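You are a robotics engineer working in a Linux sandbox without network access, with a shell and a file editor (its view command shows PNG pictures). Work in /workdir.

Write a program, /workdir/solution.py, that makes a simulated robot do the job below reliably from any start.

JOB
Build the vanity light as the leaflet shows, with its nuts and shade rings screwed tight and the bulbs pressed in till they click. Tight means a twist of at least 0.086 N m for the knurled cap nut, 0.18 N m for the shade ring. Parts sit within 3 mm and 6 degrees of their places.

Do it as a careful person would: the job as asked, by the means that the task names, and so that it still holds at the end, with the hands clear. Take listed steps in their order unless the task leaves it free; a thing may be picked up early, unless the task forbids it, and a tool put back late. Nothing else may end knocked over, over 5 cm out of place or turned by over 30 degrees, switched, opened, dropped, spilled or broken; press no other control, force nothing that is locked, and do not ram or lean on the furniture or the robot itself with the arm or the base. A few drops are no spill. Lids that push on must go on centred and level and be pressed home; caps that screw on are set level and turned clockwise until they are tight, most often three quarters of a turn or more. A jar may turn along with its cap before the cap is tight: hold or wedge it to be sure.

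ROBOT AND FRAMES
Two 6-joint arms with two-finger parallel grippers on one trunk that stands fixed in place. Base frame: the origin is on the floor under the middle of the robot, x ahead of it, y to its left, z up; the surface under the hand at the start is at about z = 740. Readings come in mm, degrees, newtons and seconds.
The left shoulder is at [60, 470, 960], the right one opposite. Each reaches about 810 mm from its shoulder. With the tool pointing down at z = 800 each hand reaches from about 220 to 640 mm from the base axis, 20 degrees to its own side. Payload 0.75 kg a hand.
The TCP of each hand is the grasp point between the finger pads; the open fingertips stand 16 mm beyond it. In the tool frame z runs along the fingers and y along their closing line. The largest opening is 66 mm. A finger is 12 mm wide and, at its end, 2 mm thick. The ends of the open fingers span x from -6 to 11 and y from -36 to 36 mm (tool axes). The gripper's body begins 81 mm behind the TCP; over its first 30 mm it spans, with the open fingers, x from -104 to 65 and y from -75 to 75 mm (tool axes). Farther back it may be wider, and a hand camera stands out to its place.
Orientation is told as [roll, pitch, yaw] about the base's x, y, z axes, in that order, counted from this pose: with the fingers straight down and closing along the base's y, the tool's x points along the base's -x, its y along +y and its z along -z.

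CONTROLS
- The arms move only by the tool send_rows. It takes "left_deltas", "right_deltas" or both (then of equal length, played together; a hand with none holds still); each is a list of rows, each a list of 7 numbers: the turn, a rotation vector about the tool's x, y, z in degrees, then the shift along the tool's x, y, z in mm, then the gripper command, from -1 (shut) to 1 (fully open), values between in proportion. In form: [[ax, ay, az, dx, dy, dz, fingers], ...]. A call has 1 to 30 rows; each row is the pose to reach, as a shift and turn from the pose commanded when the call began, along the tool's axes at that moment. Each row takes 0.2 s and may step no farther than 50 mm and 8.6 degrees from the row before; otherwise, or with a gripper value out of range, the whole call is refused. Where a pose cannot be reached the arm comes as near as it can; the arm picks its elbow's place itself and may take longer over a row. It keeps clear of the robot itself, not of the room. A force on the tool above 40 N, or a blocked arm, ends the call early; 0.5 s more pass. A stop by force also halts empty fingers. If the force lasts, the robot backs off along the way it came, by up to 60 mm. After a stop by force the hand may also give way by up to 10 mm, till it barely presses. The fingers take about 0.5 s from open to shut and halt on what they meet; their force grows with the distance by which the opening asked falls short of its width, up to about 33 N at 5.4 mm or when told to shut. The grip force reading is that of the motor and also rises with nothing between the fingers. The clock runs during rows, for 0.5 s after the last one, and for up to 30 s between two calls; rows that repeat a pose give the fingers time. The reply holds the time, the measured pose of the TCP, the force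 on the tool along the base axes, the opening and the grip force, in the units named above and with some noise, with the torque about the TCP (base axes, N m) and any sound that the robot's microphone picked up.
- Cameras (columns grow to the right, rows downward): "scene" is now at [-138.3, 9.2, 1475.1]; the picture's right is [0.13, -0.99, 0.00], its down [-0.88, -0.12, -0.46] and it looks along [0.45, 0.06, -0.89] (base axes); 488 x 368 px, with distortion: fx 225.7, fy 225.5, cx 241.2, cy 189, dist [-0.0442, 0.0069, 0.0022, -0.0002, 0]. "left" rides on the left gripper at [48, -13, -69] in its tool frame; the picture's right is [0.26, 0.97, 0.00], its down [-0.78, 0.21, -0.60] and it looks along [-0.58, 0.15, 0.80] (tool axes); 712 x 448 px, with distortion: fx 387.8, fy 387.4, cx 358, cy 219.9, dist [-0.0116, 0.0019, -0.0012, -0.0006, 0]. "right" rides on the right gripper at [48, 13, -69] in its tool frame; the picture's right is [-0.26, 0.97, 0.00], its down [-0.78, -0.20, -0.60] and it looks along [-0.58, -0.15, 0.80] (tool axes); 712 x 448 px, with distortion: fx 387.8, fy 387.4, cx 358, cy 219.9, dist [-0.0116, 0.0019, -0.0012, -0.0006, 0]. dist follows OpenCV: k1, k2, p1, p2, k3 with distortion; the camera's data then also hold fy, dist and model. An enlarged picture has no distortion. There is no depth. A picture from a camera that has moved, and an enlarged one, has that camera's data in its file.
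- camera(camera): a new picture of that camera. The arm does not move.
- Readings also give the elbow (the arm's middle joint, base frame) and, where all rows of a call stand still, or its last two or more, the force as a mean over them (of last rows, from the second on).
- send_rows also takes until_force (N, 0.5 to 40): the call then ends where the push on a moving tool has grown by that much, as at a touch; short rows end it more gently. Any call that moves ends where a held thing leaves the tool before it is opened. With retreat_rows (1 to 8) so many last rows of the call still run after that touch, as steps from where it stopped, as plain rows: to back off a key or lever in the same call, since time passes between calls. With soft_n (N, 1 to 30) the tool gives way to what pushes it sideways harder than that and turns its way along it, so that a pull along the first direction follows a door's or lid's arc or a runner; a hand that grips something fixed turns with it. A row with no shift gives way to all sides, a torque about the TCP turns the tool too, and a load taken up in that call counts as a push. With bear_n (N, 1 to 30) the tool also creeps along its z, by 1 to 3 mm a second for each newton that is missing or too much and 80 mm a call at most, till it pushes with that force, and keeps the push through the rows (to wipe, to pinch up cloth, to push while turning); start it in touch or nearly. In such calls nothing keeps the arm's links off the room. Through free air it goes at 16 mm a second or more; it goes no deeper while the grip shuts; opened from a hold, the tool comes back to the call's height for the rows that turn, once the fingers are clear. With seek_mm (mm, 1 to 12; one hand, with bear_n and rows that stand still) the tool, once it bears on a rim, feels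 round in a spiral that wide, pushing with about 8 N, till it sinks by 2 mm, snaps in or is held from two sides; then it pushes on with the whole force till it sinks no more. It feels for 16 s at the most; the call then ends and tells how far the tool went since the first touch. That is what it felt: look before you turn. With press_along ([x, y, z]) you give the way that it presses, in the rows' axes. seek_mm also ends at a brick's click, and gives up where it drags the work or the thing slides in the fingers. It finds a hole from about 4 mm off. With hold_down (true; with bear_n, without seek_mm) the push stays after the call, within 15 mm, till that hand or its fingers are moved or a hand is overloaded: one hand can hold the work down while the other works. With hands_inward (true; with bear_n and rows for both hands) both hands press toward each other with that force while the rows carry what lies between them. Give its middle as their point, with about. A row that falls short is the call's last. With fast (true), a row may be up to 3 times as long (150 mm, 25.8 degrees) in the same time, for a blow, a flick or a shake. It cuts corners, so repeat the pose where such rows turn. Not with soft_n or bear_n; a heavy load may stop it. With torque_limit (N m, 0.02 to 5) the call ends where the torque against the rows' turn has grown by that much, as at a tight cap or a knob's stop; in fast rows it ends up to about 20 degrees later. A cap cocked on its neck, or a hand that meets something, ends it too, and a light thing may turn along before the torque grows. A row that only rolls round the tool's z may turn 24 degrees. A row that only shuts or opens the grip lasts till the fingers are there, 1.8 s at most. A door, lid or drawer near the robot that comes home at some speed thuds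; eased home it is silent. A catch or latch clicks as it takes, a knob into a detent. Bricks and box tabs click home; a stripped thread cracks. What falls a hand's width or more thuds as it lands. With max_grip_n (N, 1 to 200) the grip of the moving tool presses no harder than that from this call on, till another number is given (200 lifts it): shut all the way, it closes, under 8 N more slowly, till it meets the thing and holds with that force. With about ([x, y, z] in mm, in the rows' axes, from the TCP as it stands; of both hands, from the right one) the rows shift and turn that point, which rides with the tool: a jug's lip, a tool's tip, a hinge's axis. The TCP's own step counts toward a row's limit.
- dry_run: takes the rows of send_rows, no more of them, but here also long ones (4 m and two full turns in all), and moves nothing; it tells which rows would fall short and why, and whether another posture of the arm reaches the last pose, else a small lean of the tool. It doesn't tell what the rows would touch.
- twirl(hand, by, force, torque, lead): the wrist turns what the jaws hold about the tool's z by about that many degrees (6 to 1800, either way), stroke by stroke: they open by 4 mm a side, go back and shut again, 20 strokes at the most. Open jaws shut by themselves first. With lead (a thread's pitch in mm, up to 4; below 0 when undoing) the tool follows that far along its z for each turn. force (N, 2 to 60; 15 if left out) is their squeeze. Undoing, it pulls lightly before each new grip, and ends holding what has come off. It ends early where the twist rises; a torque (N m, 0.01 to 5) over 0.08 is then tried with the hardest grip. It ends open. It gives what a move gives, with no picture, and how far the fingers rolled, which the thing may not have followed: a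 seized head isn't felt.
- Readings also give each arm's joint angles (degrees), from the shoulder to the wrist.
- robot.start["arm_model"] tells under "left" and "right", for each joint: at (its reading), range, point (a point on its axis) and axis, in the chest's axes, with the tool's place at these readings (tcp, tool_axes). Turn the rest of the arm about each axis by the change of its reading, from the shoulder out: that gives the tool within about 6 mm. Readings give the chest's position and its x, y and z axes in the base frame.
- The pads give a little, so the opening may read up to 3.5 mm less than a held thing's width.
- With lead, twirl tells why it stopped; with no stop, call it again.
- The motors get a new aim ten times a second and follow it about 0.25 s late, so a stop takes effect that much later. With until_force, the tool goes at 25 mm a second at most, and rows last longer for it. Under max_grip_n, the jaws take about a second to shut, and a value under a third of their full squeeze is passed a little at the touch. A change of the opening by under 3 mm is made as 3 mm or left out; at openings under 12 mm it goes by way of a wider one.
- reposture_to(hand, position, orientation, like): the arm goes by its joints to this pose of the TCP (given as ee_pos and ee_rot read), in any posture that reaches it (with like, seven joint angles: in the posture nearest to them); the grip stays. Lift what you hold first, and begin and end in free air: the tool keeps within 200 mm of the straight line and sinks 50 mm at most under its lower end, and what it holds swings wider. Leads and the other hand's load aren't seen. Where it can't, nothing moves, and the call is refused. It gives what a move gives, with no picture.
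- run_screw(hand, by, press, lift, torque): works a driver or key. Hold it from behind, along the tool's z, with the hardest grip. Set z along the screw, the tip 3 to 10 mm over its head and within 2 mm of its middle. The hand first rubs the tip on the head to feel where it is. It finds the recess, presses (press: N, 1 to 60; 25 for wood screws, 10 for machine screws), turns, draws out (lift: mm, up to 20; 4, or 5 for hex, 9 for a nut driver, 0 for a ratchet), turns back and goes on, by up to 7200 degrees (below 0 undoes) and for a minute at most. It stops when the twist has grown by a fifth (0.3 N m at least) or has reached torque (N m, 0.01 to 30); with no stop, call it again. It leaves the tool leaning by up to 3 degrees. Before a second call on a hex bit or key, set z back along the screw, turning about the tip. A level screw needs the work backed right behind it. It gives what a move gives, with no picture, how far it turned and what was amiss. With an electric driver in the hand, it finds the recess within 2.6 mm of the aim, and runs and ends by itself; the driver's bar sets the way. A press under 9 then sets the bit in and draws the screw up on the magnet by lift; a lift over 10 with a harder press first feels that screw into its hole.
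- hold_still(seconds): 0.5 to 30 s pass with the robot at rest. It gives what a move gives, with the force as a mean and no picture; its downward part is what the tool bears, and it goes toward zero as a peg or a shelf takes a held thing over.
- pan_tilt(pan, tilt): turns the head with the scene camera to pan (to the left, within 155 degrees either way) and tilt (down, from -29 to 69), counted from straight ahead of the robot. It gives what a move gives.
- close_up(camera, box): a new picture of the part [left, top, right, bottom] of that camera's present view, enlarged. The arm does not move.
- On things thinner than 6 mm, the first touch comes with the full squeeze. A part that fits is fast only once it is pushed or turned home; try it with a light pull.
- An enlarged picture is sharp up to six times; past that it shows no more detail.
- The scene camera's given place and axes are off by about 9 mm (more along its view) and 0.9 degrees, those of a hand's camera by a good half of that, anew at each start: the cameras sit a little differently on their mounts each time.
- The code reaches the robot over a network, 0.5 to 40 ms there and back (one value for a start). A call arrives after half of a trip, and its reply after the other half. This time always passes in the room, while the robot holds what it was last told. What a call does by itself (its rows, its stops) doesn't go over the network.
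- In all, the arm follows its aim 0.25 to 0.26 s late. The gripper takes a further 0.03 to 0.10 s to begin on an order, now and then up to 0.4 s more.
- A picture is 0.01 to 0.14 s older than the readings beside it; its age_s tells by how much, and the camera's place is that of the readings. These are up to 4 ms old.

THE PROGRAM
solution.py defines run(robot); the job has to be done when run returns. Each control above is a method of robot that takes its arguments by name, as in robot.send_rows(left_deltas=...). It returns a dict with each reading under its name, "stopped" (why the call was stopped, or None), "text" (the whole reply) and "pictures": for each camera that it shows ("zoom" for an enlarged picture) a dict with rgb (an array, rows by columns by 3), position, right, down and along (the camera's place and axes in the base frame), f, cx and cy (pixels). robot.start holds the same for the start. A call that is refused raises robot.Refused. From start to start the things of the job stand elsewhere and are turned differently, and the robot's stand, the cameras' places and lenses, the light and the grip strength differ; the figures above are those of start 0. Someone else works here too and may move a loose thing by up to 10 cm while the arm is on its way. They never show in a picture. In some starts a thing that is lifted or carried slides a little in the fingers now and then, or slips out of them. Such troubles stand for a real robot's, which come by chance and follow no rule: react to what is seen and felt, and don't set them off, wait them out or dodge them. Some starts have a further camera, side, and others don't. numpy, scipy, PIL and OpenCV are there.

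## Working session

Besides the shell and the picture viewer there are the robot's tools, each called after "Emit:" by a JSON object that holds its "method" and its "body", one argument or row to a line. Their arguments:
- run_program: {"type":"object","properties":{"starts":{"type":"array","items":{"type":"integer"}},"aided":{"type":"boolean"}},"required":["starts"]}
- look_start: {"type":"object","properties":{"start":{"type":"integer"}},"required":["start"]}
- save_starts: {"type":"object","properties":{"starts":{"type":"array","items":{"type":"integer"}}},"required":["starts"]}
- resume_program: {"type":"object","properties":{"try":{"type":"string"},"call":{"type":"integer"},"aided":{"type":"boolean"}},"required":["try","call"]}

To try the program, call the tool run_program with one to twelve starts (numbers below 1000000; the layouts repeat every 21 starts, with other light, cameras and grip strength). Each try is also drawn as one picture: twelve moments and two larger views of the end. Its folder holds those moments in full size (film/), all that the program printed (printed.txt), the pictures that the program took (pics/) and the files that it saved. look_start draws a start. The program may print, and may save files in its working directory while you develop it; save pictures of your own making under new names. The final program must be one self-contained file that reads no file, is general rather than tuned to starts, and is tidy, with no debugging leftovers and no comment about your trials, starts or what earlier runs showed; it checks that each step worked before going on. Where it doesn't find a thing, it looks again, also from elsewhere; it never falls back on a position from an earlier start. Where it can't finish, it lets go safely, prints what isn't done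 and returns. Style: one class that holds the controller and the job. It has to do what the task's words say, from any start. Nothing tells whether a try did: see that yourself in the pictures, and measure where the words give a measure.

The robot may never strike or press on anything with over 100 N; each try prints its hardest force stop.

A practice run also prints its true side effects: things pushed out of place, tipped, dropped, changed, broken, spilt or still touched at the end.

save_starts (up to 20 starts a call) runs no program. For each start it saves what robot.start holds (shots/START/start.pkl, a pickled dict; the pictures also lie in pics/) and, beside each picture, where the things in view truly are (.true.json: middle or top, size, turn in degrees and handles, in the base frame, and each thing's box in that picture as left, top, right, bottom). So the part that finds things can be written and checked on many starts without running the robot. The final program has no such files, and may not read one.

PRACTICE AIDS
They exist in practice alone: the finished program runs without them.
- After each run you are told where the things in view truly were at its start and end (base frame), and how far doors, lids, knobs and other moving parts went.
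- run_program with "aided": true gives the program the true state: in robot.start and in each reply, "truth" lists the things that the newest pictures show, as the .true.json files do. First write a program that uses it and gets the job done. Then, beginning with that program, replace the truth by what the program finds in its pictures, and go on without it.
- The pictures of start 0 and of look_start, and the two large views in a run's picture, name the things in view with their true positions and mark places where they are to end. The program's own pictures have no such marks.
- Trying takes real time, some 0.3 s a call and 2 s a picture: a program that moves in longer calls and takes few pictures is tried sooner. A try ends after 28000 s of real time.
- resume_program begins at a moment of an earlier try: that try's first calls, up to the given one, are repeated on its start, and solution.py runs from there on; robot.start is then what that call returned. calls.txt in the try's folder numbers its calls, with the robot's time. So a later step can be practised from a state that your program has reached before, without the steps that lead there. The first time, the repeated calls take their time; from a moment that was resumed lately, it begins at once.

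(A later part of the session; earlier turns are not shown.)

```bash
cd /workdir && cat src/plan.py
```

```text
    # ------------------------------------------------------------ planning

    def standing(self, without=None):
        """The parts that are in no hand."""
        return [part for part in self.parts if part is not without and not any(arm.held and arm.held.part is part for arm in self.arms)]

    def relief(self, parts):
        """Height maps of the table with these parts: one with room for the fingers, one with room for the hand."""
        solids = self.in_the_way(parts) + [(shape, self.mat @ T) for shape, T in ON_MAT if shape is PEG]
        heights = np.full(MAP_SIZE, TABLE, np.float32)
        (front, back), width = LEAFLET_SIDES
        for (xs, ys), z in [(MAT_SIDES, MAT)] + [(((x, back), width), MAT + 1.8 * (x - front)) for x in range(front, back - 20, 8)]:
            corners = carry(self.mat, [(xs[i], ys[j], 0) for i, j in ((0, 0), (0, 1), (1, 1), (1, 0))])
            cv2.fillConvexPoly(heights, np.column_stack(cells(corners)[::-1]).astype(np.int32), z)
        for shape, T in solids:
            if not hasattr(shape, "skin"):
                shape.skin = skin(shape, 3.5)
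            X = carry(T, shape.skin)
            np.maximum.at(heights, cells(X), X[:, 2])
        tight, wide = (cv2.dilate(heights, cv2.getStructuringElement(cv2.MORPH_ELLIPSE, (n, n))) for n in (5, 13))
        return Record(tight=tight, wide=wide)

    def effort(self, arm, poses, opening, ground):
        """How awkward it is for the arm to take the tool through poses (an array: steps, choices, 4, 4).
        The first step is where the work is done."""
        q, distance = self.joints(arm, poses)
        able = ((q > LIMITS[0]) & (q < LIMITS[1])).all((0, -1)) & (distance < REACH).all(0) & (np.ptp(q[..., 5], axis=0) < 1)
        q, distance, poses = q[0, able], distance[:, able], poses[:, able]
        touch = np.maximum(overlap(ground.tight, poses, finger_points(opening)), 0).max(0, initial=0)
        knock = np.maximum(overlap(ground.wide, poses, BODY) + 8, 0).max(0, initial=0)
        lean = np.degrees(np.arccos(np.clip(-poses[0, :, 2, 2], -1, 1)))
        cost = np.full(able.shape, np.inf)
        cost[able] = (np.maximum(distance[0] - 530, 0) ** 2 / 400 + np.maximum(distance.max(0) - 575, 0) / 6 + (lean / 28) ** 2
                      + np.maximum(0.6 - q[:, 4], 0) * 10 + 0.7 * abs(q[:, 3]) + 0.25 * abs(q[:, 5]) + np.maximum(abs(q[:, 5]) - 2.6, 0) * 10
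                      + np.where(touch < 14, touch, 4 * touch) + 0.7 * knock + np.maximum(knock - 10, 0) * 3)
        return cost

    def stances(self, arm, kind, P, grips, ground, rises=None):
        """For each grip, the cost of the best way to hold a part at P, and the part's pose spun for that way.
        The hand comes along its fingers; with rises, it also comes down from those heights."""
        angles = np.radians(np.arange(0, 360, 180 if kind == "bar" else 10))
        spun = np.array([P @ pose(R=R) for R in spins(2, angles)])
        T = (spun[:, None] @ np.array([grip.T for grip in grips])).reshape(-1, 4, 4)
        steps = [T, T @ pose([0, 0, -25]), T @ pose([0, 0, -STAND_OFF])] + [pose(UP * rise) @ T for rise in rises or ()]
        cost = self.effort(arm, np.array(steps), KINDS[kind].opening, ground).reshape(len(angles), -1)
        return cost.min(0), spun[cost.argmin(0)]

    def slot_options(self, arm, kind, grips, ground):
        spec, options = KINDS[kind], []
        for slot in self.slots:
            if slot.kind == kind and slot.part is None:
                cost, poses = self.stances(arm, kind, self.fixture @ pose([0, slot.y, spec.rest]), grips, ground,
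                                           [spec.entry - spec.rest + 25])
                options.append(Record(cost=1.3 * cost, poses=poses, slot=slot))
        return options

    def resting_places(self, kind, arms, ground, lie=False):
        """Free places within reach of these arms, as poses of a part that stands or lies there."""
        X, room = [], []
        for sides, level in [(MAT_SIDES, MAT)] + [(BESIDE_MAT, TABLE)] * (kind == "bulb"):
            X.append(carry(self.mat, box_points(*sides, (level - MAT,) * 2, 12)))
            room.append(cv2.distanceTransform((abs(ground.tight - level) < 2).astype(np.uint8), cv2.DIST_L2, 5)[cells(X[-1])] * CELL)
        X, room = np.concatenate(X), np.concatenate(room) - {"bulb": 45, "bar": 100}.get(kind, SHAPES[kind].size)
        if kind == "bulb":
            room = np.minimum(room, (carry(inverse(self.mat), X)[:, 0] - TABLE_SIDES[0][0] - 90) / 2)
        far = np.array([np.linalg.norm((X - arm.shoulder)[:, :2], axis=1) for arm in arms])
        cost = (np.maximum(abs(far - 400) - 90, 0) ** 2).sum(0) / 2000 + np.maximum(30 - room, 0) / 4 + 1e3 * (room < 6)
        places = []
        while len(places) < (2 if lie else 4) and cost.min() < 100:
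            places.append(X[np.argmin(cost)])
            cost[np.linalg.norm(X - places[-1], axis=1) < 50] = np.inf
        if lie:
            return [lying(kind, place, heading) for place in places for heading in np.arange(8) * math.pi / 4]
        return [pose(place, self.mat) for place in places]

    def relay_options(self, arm, kind, grips, ground):
        """Places where the arm can put a part down so that it, or the other arm, takes it from there to a slot."""
        options, own = [], KINDS[kind].grips
        lie = kind == "bulb" or min(lean_of(grip.T) for grip in grips) > 74
        tips = np.array([pose() if lie else tipped(kind, grip) for grip in grips])
        grips = [Record(T=tip @ grip.T) for tip, grip in zip(tips, grips)]
        for taker in self.arms:
            onward = np.min([option.cost for option in self.slot_options(taker, kind, own, ground)], 0) + [g.cost for g in own]
            useful = [grip for grip, cost in zip(own, onward) if cost < 40]
            for P in self.resting_places(kind, (arm, taker), ground, lie) if useful else ():
                then = (self.stances(taker, kind, P, useful, ground)[0] + onward[onward < 40]).min()
                if then < 60:
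                    cost, poses = self.stances(arm, kind, P, grips, ground, [30])
                    options.append(Record(cost=cost + then + RELAY_COST, poses=poses @ tips, slot=None))
        return options

    def cheapest(self, arm, part, grips, before, early, beat=np.inf):
        """The best grip and goal, given what each grip has cost before: a slot, or else a place on the way.
        A part that is taken early goes to a place that stays in reach when the shades are on."""
        ground = self.relief(self.standing(part) + (SHADES_ON if early else []))
        chosen = np.flatnonzero(before < before.min() + 20)
        grips, before = [grips[k] for k in chosen], before[chosen]
        options = [] if early else self.slot_options(arm, part.kind, grips, ground)
        if before.min() + RELAY_COST + 2 < min([beat] + [(option.cost + before).min() for option in options]):
            options += self.relay_options(arm, part.kind, grips, ground)
        if not options:
            return Record(cost=np.inf)
        option = min(options, key=lambda option: (option.cost + before).min())
        k = np.argmin(option.cost + before)
        return Record(cost=option.cost[k] + before[k], grip=chosen[k], goal=option.poses[k], slot=option.slot)

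    def grip_costs(self, arm, part, ground):
        grips = KINDS[part.kind].grips
        cost, poses = self.stances(arm, part.kind, part.T, grips, ground)
        return cost + [grip.cost + 3 * part.failed.count(k) + 2 * len(part.failed) for k, grip in enumerate(grips)], poses

    def plan_pick(self, parts, early):
        """Which of these parts to take next, with which arm and how."""
        choices, best = [], Record(cost=np.inf)
        for part in parts:
            ground = self.relief(self.standing(part))
            choices += [(arm, part, *self.grip_costs(arm, part, ground)) for arm in self.arms]
        for arm, part, cost, poses in sorted(choices, key=lambda choice: choice[2].min()):
            if cost.min() < best.cost:
                way = self.cheapest(arm, part, KINDS[part.kind].grips, cost, early, best.cost)
                if way.cost < best.cost:
                    best = Record(cost=way.cost, arm=arm, part=part, grip=way.grip, P=poses[way.grip], way=way)
        return best

    def shut_in(self):
        """The loose rings that would be much harder to take once the shades are on."""
        rings = []
        for ring in self.loose("ring"):
            others = [part for part in self.standing(ring) if part.kind != "shade"]
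            now, later = (min(self.grip_costs(arm, ring, self.relief(parts))[0].min() for arm in self.arms)
                          for parts in (self.standing(ring), others + SHADES_ON))
            if later > now + RELAY_COST:
                rings.append(ring)
        return rings

    def perched(self):
        """The bulbs whose globes lie so near the mat's edge that they may roll off it."""
        return [bulb for bulb in self.loose("bulb") if not bulb.failed and -28 < self.past_mat(carry(bulb.T, UP * GLOBE))[0] < 8]

    def loose(self, kind):
        return [part for part in self.parts if part.kind == kind and not part.slot]

    def blur(self, arm, T, point):
        """How far off a point of the fixture may be after a look from the tool pose T."""
        marks, trust, _ = self.landmarks()
        screens = [(SHAPES[part.kind], self.pose_of(part)) for part in self.standing() if not part.slot or part.kind in ("bar", "cup")]
        screens += [(solid, T) for solid in finger_screens(arm.gap)]
        if arm.held:
            screens.append((SHAPES[arm.held.part.kind], T @ arm.held.T))
        view = Record(**{**vars(arm.lens), "T": T @ arm.mount})
        edges = edges_of(view, [(shape, self.fixture @ P) for shape, P in marks], screens, 10)
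        rows = normal_rows(view, edges, point)
        doubt = np.linalg.inv(rows.T * trust[edges.owner] @ rows / 8 + np.linalg.inv(spread_of(2, 0.5)))
        return math.sqrt(doubt[0, 0] + doubt[1, 1])

    def lookout(self, arm, hover, slot):
        """A pose near the one over a post, from which the post's place can be told best."""
        post, ground = carry(self.fixture, [0, slot.y, KINDS[slot.kind].entry]), self.relief(self.standing())
        sideways = [np.zeros(3)] + [spins(2, k * math.pi / 4)[:, 0] * way for way in (45, 90) for k in range(8)]
        best = (np.inf, shifted(hover, UP * 30))
        for shift in [side + UP * rise for side in sideways for rise in (25, 55)]:
            way = np.array([shifted(hover, shift * [t, t, 1]) for t in (1, 0.5, 0)])
            cost = self.effort(arm, way[:, None], arm.gap, ground)[0] / 30 + np.linalg.norm(shift) / 250
            if cost < best[0] and overlap(ground.tight, way @ arm.held.T, skin(SHAPES[slot.kind], 12)).max() < -10:
                best = min(best, (cost + self.blur(arm, way[0], post), way[0]), key=lambda pair: pair[0])
        return best[1]

    def over_post(self, slot, height):
        """An arm, and a pose for it with the fingertips at that height of a post and the last joint's axis
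        through the post there, as upright as the reach allows."""
        point = carry(self.fixture, [0, slot.y, height])
        arm = self.nearest_arm(point)
        bearing = math.atan2(*(point - arm.shoulder)[1::-1])
        for lean in np.radians(np.arange(0, 25, 0.5)):
            T = pose(point, spins(2, bearing) @ spins(1, -lean) @ DOWN) @ pose([0, 0, -FINGERTIP]) @ moved(pose(), arm.error[12:])
            if self.joints(arm, T)[1] < 590:
                return arm, T
        raise Hitch("the fixture is out of reach")
```

```bash
cd /workdir && cat src/work.py; cat d1.py harness.py build.py
```

```text
    # ------------------------------------------------------------ taking and putting down

    def sight_part(self, arm, part, P):
        """Measures a loose part from close by. Returns its pose, spun as nearly like P as can be."""
        view, kind = self.snap(arm), part.kind
        self.sight_fixture(view, least=120)
        place = carry(P, (BALL if kind == "bulb" else SHAPES[kind]).middle)
        guesses = [P @ pose([0, y, 0]) for y in range(-160, 161, 20)] if kind == "bar" else [P] + self.rests(kind, place, 12)
        fit = self.fit_part(view, kind, guesses, self.spread_at_rest(kind, place), 18, self.in_the_way(self.standing(part)), tries=5)
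        self.note('    part %.2f %.2f n%d' % (fit.worth, fit.score, fit.count), difference(fit.T, P)[:3], 'axis', fit.T[:3, 2], 'z %.1f' % fit.T[2, 3])  #dbg
        if fit.worth < 0.42:
            self.phantoms.append((kind, place))
            self.forget(part)
            raise Hitch(f"the {kind} is not where it was")
        part.T = fit.T
        return fit.T if kind == "bar" else pose(fit.T[:3, 3], swing(P[:3, 2], fit.T[:3, 2]) @ P[:3, :3])

    def pick(self, parts, early=False):
        """Takes the handiest of these parts. If it lies otherwise than was thought, the grip is planned anew."""
        for _ in range(4):
            plan = self.plan_pick(parts, early)
            if plan.cost > 150:
                self.forget(parts[0])
                raise Hitch(f"no {parts[0].kind} can be reached")
            arm, part, spec = plan.arm, plan.part, KINDS[plan.part.kind]
            grip = spec.grips[plan.grip].T
            self.note('PICK', part.kind, arm.name, 'cost %.1f' % plan.cost, 'grip', plan.grip, plan.P[:3, 3], self.told(arm, plan.P @ grip), 'to', plan.way.slot.y if plan.way.slot else plan.way.goal[:2, 3])  #dbg
            self.fly(arm, plan.P @ grip @ pose([0, 0, -STAND_OFF]), spec.opening)
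            P, parts = self.sight_part(arm, part, plan.P), [part]
            if degrees_between(P[:3, 2], plan.P[:3, 2]) < 8 and np.linalg.norm(P[:3, 3] - plan.P[:3, 3]) < 20:
                break
        T = P @ grip
        part.failed.append(plan.grip)
        if self.joints(arm, T)[1] > REACH + 3:
            raise Hitch(f"the {part.kind} is out of reach")
        self.go(arm, T @ pose([0, 0, -32]), T, pace=0.5)
        self.settle(arm, T, [3, 0, FINGERTIP], 2.2, tries=2)
        self.grip(arm, 0, free=False)
        if part.kind == "gasket":
            self.feel_for_gasket(arm)
        self.note('    gap', arm.gap, 'high %.1f' % (self.tool(arm)[2, 3] - T[2, 3]))  #dbg
        if not spec.gaps[0] < arm.gap < spec.gaps[1]:
            self.let_go(arm, spec.opening)
            raise Hitch(f"the fingers missed the {part.kind}")
        held = inverse(self.tool(arm)) @ P
        arm.held = Record(part=part, T=shifted(held, [0, -(held @ grip @ pose([3, 0, FINGERTIP]))[1, 3], 0]), early=early,
                          misses=0, doubted=False)
        self.go(arm, self.tool(arm, self.raised(arm, self.tool(arm), 22)), pace=0.05 if part.kind == "gasket" else 0.3)
        part.failed.pop()

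    def feel_for_gasket(self, arm):
        """A gasket lies on a stand that is a little wider than itself. The fingers work their way up or down
        till their gap tells that they hold the gasket alone."""
        least, most = KINDS["gasket"].gaps
        for _ in range(6):
            if least < arm.gap < most:
                return
            self.note('    felt', arm.gap, 'z %.1f' % carry(self.tool(arm), [4, 0, FINGERTIP])[2])  #dbg
            goal = shifted(self.tool(arm), UP * (1.3 if arm.gap > least else -2.5))
            self.grip(arm, 58)
            self.go(arm, goal, pace=0.2)
            self.grip(arm, 0, free=False)

    def let_go(self, arm, opening):
        """Opens the fingers and draws them back."""
        arm.held = None
        if arm.opening != opening:
            self.grip(arm, opening, free=False)
        back = self.tool(arm) @ pose([0, 0, -STAND_OFF])
        self.go(arm, self.tool(arm) @ pose([0, 0, -20]), self.tool(arm, self.raised(arm, back, 1)), pace=0.6)

    def deliver(self, arm):
        """Takes the held part to its post, or to a place from which it can be taken there."""
        held = arm.held
        way = self.cheapest(arm, held.part, [Record(T=inverse(held.T))], np.zeros(1), held.early)
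        if way.cost > 150 or held.misses > 3:
            way = self.way_down(arm)
        self.note('DELIVER', held.part.kind, 'cost %.1f' % way.cost, way.slot.y if way.slot else way.goal[:2, 3], self.told(arm, way.goal @ inverse(held.T)))  #dbg
        if way.slot:
            self.insert(arm, way.slot, inverse(self.fixture) @ way.goal)
        else:
            self.put_down(arm, way.goal)

    def way_down(self, arm):
        """A free place for the held part that needs the least turn of the hand."""
        kind, P = arm.held.part.kind, self.pose_of(arm.held.part)
        places = self.resting_places(kind, [arm], self.relief(self.standing()), kind == "bulb")
        if not places:
            raise Hitch(f"there is no room for the {kind}")
        goal = min(places, key=lambda T: degrees_between(T[:3, 2], P[:3, 2]))
        return Record(cost=0, slot=None, goal=pose(goal[:3, 3], swing(P[:3, 2], goal[:3, 2]) @ P[:3, :3]))

    def put_down(self, arm, goal):
        held = arm.held
        self.fly(arm, shifted(goal, UP * 25) @ inverse(held.T))
        view = self.snap(arm)
        if held.misses < 6:
            self.sight_load(view)
        self.sight_fixture(view, least=120)
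        self.go(arm, shifted(goal, UP * 6) @ inverse(held.T), shifted(goal, UP * -1.5) @ inverse(held.T), pace=0.3, free=False)
        self.note('    put down', difference(self.pose_of(held.part), goal) * D6)  #dbg
        P = self.pose_of(held.part)
        held.part.T = pose([*P[:2, 3], MAT], swing(P[:3, 2], UP) @ P[:3, :3]) if goal[2, 2] > 0.8 else pose([*P[:2, 3], goal[2, 3]], goal)
        self.let_go(arm, KINDS[held.part.kind].opening)

    # ------------------------------------------------------------ mounting

    def insert(self, arm, slot, spun):
        """Lowers the held part onto its post and lets go."""
        spec, held = KINDS[slot.kind], arm.held

        def at(height):
            return self.fixture @ pose([0, slot.y, height], spun) @ inverse(held.T)

        self.fly(arm, self.lookout(arm, at(spec.entry + 4), slot))
        view = self.snap(arm)
        self.sight_load(view)
        if not self.sight_fixture(view) and not held.doubted:
            held.doubted = True
            return self.look_at_fixture(arm)
        hover = at(spec.entry + 3.5)
        self.go(arm, pose([*hover[:2, 3], max(view.tool[2, 3] - 10, hover[2, 3] + 12)], hover), hover, pace=0.6)
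        self.settle(arm, hover, held.T[:3, 3], 0.6 if slot.kind == "nut" else 1.0)
        slot.clicks = self.clicks
        height = self.lower(arm, at, spec)
        self.unsettle_fixture(0.7, 0.15)
        if height > spec.caught:
            held.misses += 1
            self.go(arm, at(spec.entry + 15), pace=0.4)
            raise Hitch(f"the {slot.kind} did not go onto its post")
        self.mount(held.part, slot, spun)
        arm.held = None
        if slot.kind == "gasket":
            self.relax(arm, 0)
            self.follow((arm, [(None, gap) for gap in np.arange(28, 54, 3.2).repeat(2)]), free=False)
        self.let_go(arm, spec.opening)
        if spec.top:
            view = self.snap(arm)
            self.sight_fixture(view)
            fit = self.sight_post(view, slot)
            slot.done = fit.score > 0.55 and fit.height < spec.seat + 5

    def mount(self, part, slot, spun=None):
        """Notes that a part is on its post, though not yet home."""
        part.T = pose([0, slot.y, KINDS[slot.kind].rest if slot.kind != "gasket" else KINDS["gasket"].seat], spun if slot.kind == "bar" else None)
        part.slot, slot.part, slot.turned, slot.snug, slot.tries = slot, part, 0.0, False, 0

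    def lower(self, arm, at, spec):
        """Lowers the held part in steps, as long as it follows, and feels for the way where it has stuck.
        Returns the height of its foot."""
        for goal in [level for level in (spec.entry - 6, spec.entry - 16) if level > spec.rest + 2] + [spec.rest - 1]:
            self.go(arm, at(goal), pace=0.25, free=False)
            height = goal + self.tool(arm)[2, 3] - at(goal)[2, 3]
            self.note('    lower to %.1f: %.1f' % (goal, height), (inverse(self.fixture) @ self.pose_of(arm.held.part))[:2, 3], self.reply[arm.name + '_force'])  #dbg
            if height > goal + 3.5 or self.reply["stopped"]:
                break
        if height > spec.caught and (arm.held.misses or height < spec.entry):
            self.follow((arm, [(None, None)] * 3), free=False, bear_n=4, seek_mm=3, press_along=(-self.tool(arm)[2, :3]).tolist())
            height = self.pose_of(arm.held.part)[2, 3] - MAT
            self.note('    sought %.1f' % height, (inverse(self.fixture) @ self.pose_of(arm.held.part))[:2, 3])  #dbg
            if spec.rest + 4 < height < spec.caught:
                self.go(arm, shifted(self.tool(arm), UP * (spec.rest - height)), pace=0.25, free=False)
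        return height

    def take_post(self, slot, height, opening, roll, pad):
        """Brings the fingers to just over a post, with the last joint at roll degrees and its axis pad mm
        beside the post's. Returns the arm, and its pose with the fingertips at that height."""
        for look in (True, False):
            arm, T = self.over_post(slot, height)
            T = self.tool(arm, np.r_[self.joints(arm, T)[0][:5], math.radians(roll)]) @ pose([-pad, 0, 0])
            if look:
                self.fly(arm, self.tool(arm, self.raised(arm, T @ pose([0, 0, -45]), 1)), opening)
                if self.sight_fixture(self.snap(arm)) is False and slot.tries > 1:
                    slot.tries = 0
                    self.look_at_fixture(arm)
                    raise Hitch("the fixture was not where it had been")
        self.note('POST', slot.kind, slot.y, arm.name, self.told(arm, T))  #dbg
        slot.tries += 1
        return arm, T

    def push_home(self, slot):
        """Pushes down a part that may have stuck on its socket, with a finger on each side of the socket."""
        spec = KINDS[slot.kind]
        arm, T = self.take_post(slot, SOCKET_TOP + 12, 39, (0, 90, 45, -45)[slot.tries % 4], 5)
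        self.go(arm, T, pace=0.4)
        self.settle(arm, T, [4, 0, FINGERTIP], 1.0)
        self.go(arm, shifted(T, UP * (spec.top - 2 - SOCKET_TOP - 12)), pace=0.15, free=False)
        height = carry(inverse(self.fixture) @ self.tool(arm), [4, 0, FINGERTIP])[2]
        self.note('    pushed to %.1f' % height, 'want', spec.top, self.reply[arm.name + '_force'])  #dbg
        self.unsettle_fixture(1, 0.3)
        self.let_go(arm, 39)
        slot.done = height < spec.top + 4.5
        if not slot.done:
            raise Hitch(f"the {slot.kind} is stuck on its socket")

    def roll(self, arm, end, opening, step=23.9, **options):
        """Sets the grip, and then turns the last joint alone to the angle end, in steps (degrees)."""
        aim, by = arm.aim, end - math.degrees(arm.aim[5])
        angles = np.linspace(0, by, min(math.ceil(abs(by) / step), 29) + 1)[int(opening == arm.opening):]
        rows = [[0, 0, float(angle), 0, 0, 0, 2 * opening / OPENING - 1] for angle in angles]
        arm.aim, arm.opening, arm.way[5] = np.r_[aim[:5], math.radians(end)], opening, by > 0
        self.take_readings(self.robot.send_rows(**{arm.name + "_deltas": rows}, **options))

    def take_thread(self, slot, foot, roll, pad):
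        """Brings open fingers down round a nut or a ring whose foot is at that height."""
        thread = THREADS[slot.kind]
        arm, T = self.take_post(slot, foot + thread.grip[0], thread.opening, roll, pad)
        self.go(arm, T @ pose([0, 0, -20]), T, pace=0.4)
        self.settle(arm, T, [0, 0, FINGERTIP], 0.8)
        return arm

    def holds_thread(self, arm, slot):
        """Whether the fingers grip the nut or ring squarely, clear of what is below it."""
        spec, thread = KINDS[slot.kind], THREADS[slot.kind]
        tips = carry(inverse(self.fixture) @ self.tool(arm), [0, 0, FINGERTIP]) - [0, slot.y, 0]
        self.note('      grip', arm.gap, tips, 'twist %.3f' % self.twist(arm), 'turned %.0f' % slot.turned)  #dbg
        return (abs(arm.gap - thread.width) < 2 and np.linalg.norm(tips[:2]) < 7.5
                and spec.seat + 1.5 < tips[2] < slot.part.T[2, 3] + thread.grip[1])

    def leave_thread(self, arm, slot):
        self.unsettle_fixture(2, 0.5)
        self.relax(arm, THREADS[slot.kind].opening, max_grip_n=200)
        self.let_go(arm, THREADS[slot.kind].opening)

    def run_down(self, slot):
        """Turns a nut or a ring clockwise, stroke by stroke, till it meets its seat or the hand has to be set anew."""
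        spec, thread = KINDS[slot.kind], THREADS[slot.kind]
        arm, strokes = self.take_thread(slot, slot.part.T[2, 3], -160, 0.8), 0
        while strokes < 12:
            self.relax(arm, 0, max_grip_n=thread.squeeze)
            if not self.holds_thread(arm, slot):
                break
            before, near = arm.q[5], slot.turned > thread.turns - 450
            self.roll(arm, 135, 0, 10.5 if near else 23.9, torque_limit=thread.stop)
            strokes, slot.tries = strokes + 1, 0
            slot.turned += max(math.degrees(arm.q[5] - before), 60)
            slot.part.T[2, 3] = np.interp(slot.turned, [0, thread.turns], [spec.rest, spec.seat])
            if not self.holds_thread(arm, slot) or self.reply["stopped"] or self.twist(arm) > 0.6 * thread.tight:
                slot.snug = slot.turned > 0.7 * thread.turns
                break
            self.roll(arm, -160, thread.opening)
        self.leave_thread(arm, slot)
        if not strokes:
            if slot.tries > 3:
                self.forget(slot.part)
            raise Hitch(f"the fingers missed the {slot.kind} on its post")
        if slot.turned > thread.turns + 900:
            slot.snug = True
            raise Hitch(f"the {slot.kind} does not meet its seat")

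    def tighten(self, slot):
        """Turns a nut or a ring on in small steps, with the hardest grip, till the torque proves it tight."""
        thread, twists = THREADS[slot.kind], [0.0]
        arm = self.take_thread(slot, slot.part.T[2, 3], -25, 3.5)
        self.relax(arm, 0, max_grip_n=200)
        while self.holds_thread(arm, slot) and len(twists) * thread.step < 50:
            slot.done = min(twists[-2:]) > 0.7 * thread.tight and np.mean(twists[-2:]) > thread.tight
            if slot.done:
                slot.part.T[2, 3] = KINDS[slot.kind].seat
                break
            self.roll(arm, math.degrees(arm.aim[5]) + thread.step, 0)
            twists.append(self.twist(arm))
        self.leave_thread(arm, slot)
        if not slot.done:
            slot.snug = max(twists) > 0.7 * thread.tight
            raise Hitch(f"the {slot.kind} is not tight yet")

    def twist(self, arm):
        """The torque with which the part resists a clockwise turn."""
        return -float(self.tool(arm)[:3, 2] @ self.reply[arm.name + "_ft_torque"])

    def press(self, slot):
        """Presses a bulb down by its top till it clicks."""
        arm, T = self.take_post(slot, KINDS["bulb"].rest + GLOBE + 21.4, 14, 0, 5)
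        hover, sunk = shifted(T, UP * 6), 0.0
        self.go(arm, hover, pace=0.4)
        self.settle(arm, hover, [4, 0, FINGERTIP], 1.0)
        for depth in (4, 8, 12, 16, 21, 27, 34):
            self.go(arm, shifted(T, UP * -depth), pace=0.2, free=False)
            sunk = T[2, 3] - self.tool(arm)[2, 3]
            self.note('    press', depth, difference(self.tool(arm), T) * D6, self.reply[arm.name + '_force'])  #dbg
            if self.clicks > slot.clicks or self.reply["stopped"] or sunk > 10:
                break
        self.unsettle_fixture(1, 0.3)
        self.let_go(arm, 14)
        self.grip(arm, OPENING)
        fit = self.sight_post(self.snap(arm), slot)
        if self.clicks == slot.clicks and slot.tries < 3:
            if sunk > 10 and fit.score < 0.5:
                self.forget(slot.part)
            raise Hitch("the bulb did not click")
        if self.clicks == slot.clicks:
            print("A bulb was pressed three times, but no click was heard.")
        slot.part.T[2, 3], slot.done = KINDS["bulb"].seat, True

    # ------------------------------------------------------------ the job

    def finish(self, slot):
        """Takes a part that is on its post a step further home."""
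        if slot.kind in THREADS:
            (self.tighten if slot.snug else self.run_down)(slot)
        else:
            (self.press if slot.kind == "bulb" else self.push_home)(slot)

    def advance(self, kind):
        """Takes the next step toward having all parts of a kind mounted."""
        holder = next((arm for arm in self.arms if arm.held), None)
        begun = next((slot for slot in self.slots if slot.part and not slot.done), None)
        if holder:
            self.deliver(holder)
        elif self.last_seen:
            self.search(*self.last_seen.popitem())
        elif begun:
            self.finish(begun)
        elif self.perched() and kind != "bulb":
            self.pick(self.perched(), early=True)
        elif not self.loose(kind):
            self.search(kind)
        elif kind == "shade" and len(self.loose(kind)) == 3 and self.shut_in():
            self.pick(self.shut_in(), early=True)
        else:
            self.pick(self.loose(kind))

    def persist(self, done, step, *arguments):
        """Repeats a step till done() holds. It gives up after too many hitches or steps."""
        hitches = 0
        for _ in range(90):
            if done():
                return
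            try:
                step(*arguments)
            except (Hitch, self.robot.Refused) as hitch:
                self.note('HITCH', hitch)  #dbg
                hitches += 1
                if hitches > 14:
                    raise
        raise Hitch("the work does not get on")

    def build(self):
        self.persist(lambda: self.parts, self.survey)
        for kind in KINDS:
            self.persist(lambda: all(slot.done for slot in self.slots if slot.kind == kind), self.advance, kind)

    def withdraw(self, arm):
        """Sets down what the hand holds, and takes the hand out of the way."""
        if arm.held:
            arm.held.misses += 2
            self.put_down(arm, self.way_down(arm).goal)
        self.fly(arm, self.parking(arm), OPENING)
        arm.parked = True

    def work(self):
        try:
            self.build()
        except (Hitch, self.robot.Refused) as hitch:
            print(f"Stopped: {hitch}.")
        for arm in sorted(self.arms, key=lambda arm: not arm.held) if self.fixture is not None else ():
            try:
                self.persist(lambda: arm.parked and not arm.held, self.withdraw, arm)
            except (Hitch, self.robot.Refused) as hitch:
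                print(f"The {arm.name} hand could not be withdrawn: {hitch}.")
        undone = [slot.kind for slot in self.slots if not slot.done]
        print("Not done: " + ", ".join(undone) + "." if undone else "The vanity light is built.")


def run(robot):
    VanityLight(robot).work()
NAMES={'bar':'cover bar','nut':'cap nut','cup':'socket cup','gasket':'gasket','shade':'dish','ring':'shade ring','bulb':'bulb'}
class Dev(VanityLight):
    def told(self,arm,T):
        q,d=self.joints(arm,T); return 'lean %.0f d %.0f q456 %s'%(degrees_between(T[:3,2],-UP),d,np.degrees(q[3:]).round())
    def advance(self,kind):
        self.robot.keep(); super().advance(kind)
    def true(self,kind,T):
        c=carry(T,SHAPES[kind].middle); L=[t for t in self.robot.__dict__.get('truth',[]) if NAMES[kind] in t['name']]
        if L:
            t=min(L,key=lambda t:np.linalg.norm(c-t['centre'])); self.note('      TRUE',t['centre'],'tilt',t['tilt'],'est-true',(c-t['centre']).round(1))
    def sight_post(self,view,slot):
        fit=super().sight_post(view,slot); self.true(slot.kind,fit.T); return fit
    def forget(self,part):
        self.note('FORGET',part.kind,self.pose_of(part)[:3,3]); self.true(part.kind,self.pose_of(part)); super().forget(part)
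    def main(self): self.work()
import os, pickle, time, traceback
class Logged:
    """dev only: logs all calls (pictures without pixels: they lie in pics/)"""
    def __init__(self, robot):
        self.r=robot; self.start=robot.start; self.Refused=robot.Refused; self.log=[]; self.job=None; self.notes=open('notes.txt','w'); self.t=robot.start.get('time_s',0); self.n=0; self.t0=time.time()
    def strip(self,r): return {**r,'pictures':{c:{a:b for a,b in p.items() if a!='rgb'} for c,p in r['pictures'].items()}}
    def note(self,*a): print(f'[{self.n} {self.t:.1f}]',*a,file=self.notes,flush=True)
    def __getattr__(self,n):
        f=getattr(self.r,n)
        def call(**k):
            try: r=f(**k)
            except self.Refused as e: self.note('REFUSED',n,e); raise
            self.t=r.get('time_s',self.t); self.n+=1
            st={a.name:dict(aim=None if a.aim is None else a.aim.copy(),way=a.way.copy(),lead=a.lead.copy(),asked=getattr(a,'asked',None),before=a.q.copy()) for a in self.job.arms} if self.job else None
            self.log.append((n,k,self.strip(r),st))
            if r.get('truth'): self.truth=r['truth']
            if r['stopped']: self.note('STOPPED',n,r['stopped'])
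            for line in r['text'].split('\n'):
                if n not in('camera','close_up') and not line.startswith(('time_s','left_','right_','chest','head pan','left joints','right joints','stops so far','stopped in')) and line.strip(): self.note('   >',n,line[:400])
            return r
        return call
    def save(self): pickle.dump((self.strip(self.start),self.log),open('log.pkl','wb')); self.note('real seconds',round(time.time()-self.t0))
    def keep(self):
        pickle.dump({k:v for k,v in vars(self.job).items() if k not in('robot','note','reply','survey_lines')},open(f'state_{self.n}.pkl','wb')); self.note('KEPT',self.n)
def run(robot):
    np.set_printoptions(precision=2,suppress=True,linewidth=200)
    r=Logged(robot)
    if 'RESUME' in globals():
        job=Dev.__new__(Dev); job.robot=r; r.n=RESUME[1]
        if os.path.exists(f'/workdir/runs/{RESUME[0]}/state_{r.n}.pkl'):
            vars(job).update(pickle.load(open(f'/workdir/runs/{RESUME[0]}/state_{r.n}.pkl','rb'))); job.reply=robot.start
    else: job=Dev(r)
    r.job=job; job.note=r.note
    try: job.main()
    except Exception:
        r.note(traceback.format_exc()); print(traceback.format_exc()[-300:])
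    finally: r.save()
"""python3 build.py [dev files...]: concatenates the parts into lib.py and solution.py. 'lib': only lib.py; 'final': no debug lines"""
import sys,os
parts=['vision','arms','things','job','look','survey','plan','work']
s=''.join(open(f'/workdir/src/{p}.py').read().rstrip('\n')+'\n' for p in parts if os.path.exists(f'/workdir/src/{p}.py'))
dbg="\n\nD6=np.array([1,1,1,57.3,57.3,57.3])\nVanityLight.note=lambda *a:None\n"
open('/workdir/lib.py','w').write(s+dbg)
if sys.argv[1:]==['final']:
    open('/workdir/solution.py','w').write(''.join(l for l in s.splitlines(True) if not l.rstrip().endswith('#dbg')))
elif sys.argv[1:]!=['lib']:
    open('/workdir/solution.py','w').write(s+dbg+''.join('\n\n'+open(f).read() for f in sys.argv[1:]))
```

```bash
cd /workdir && python3 build.py d1.py harness.py && python3 -c "import ast;ast.parse(open('solution.py').read())" && cat nt.sh
```

```text
#!/bin/bash
# nt.sh run [from] [to]: compact notes
awk -v a=${2:-29} -v b=${3:-99999} '/^\[/{n=substr($1,2)+0} n>=a&&n<=b&&/^\[/' /workdir/runs/$1/notes.txt | grep -v 'KEPT\|  stock' | sed 's/  */ /g; s/\[ /[/g; s/ \]/]/g' | cut -c1-${W:-170}
```

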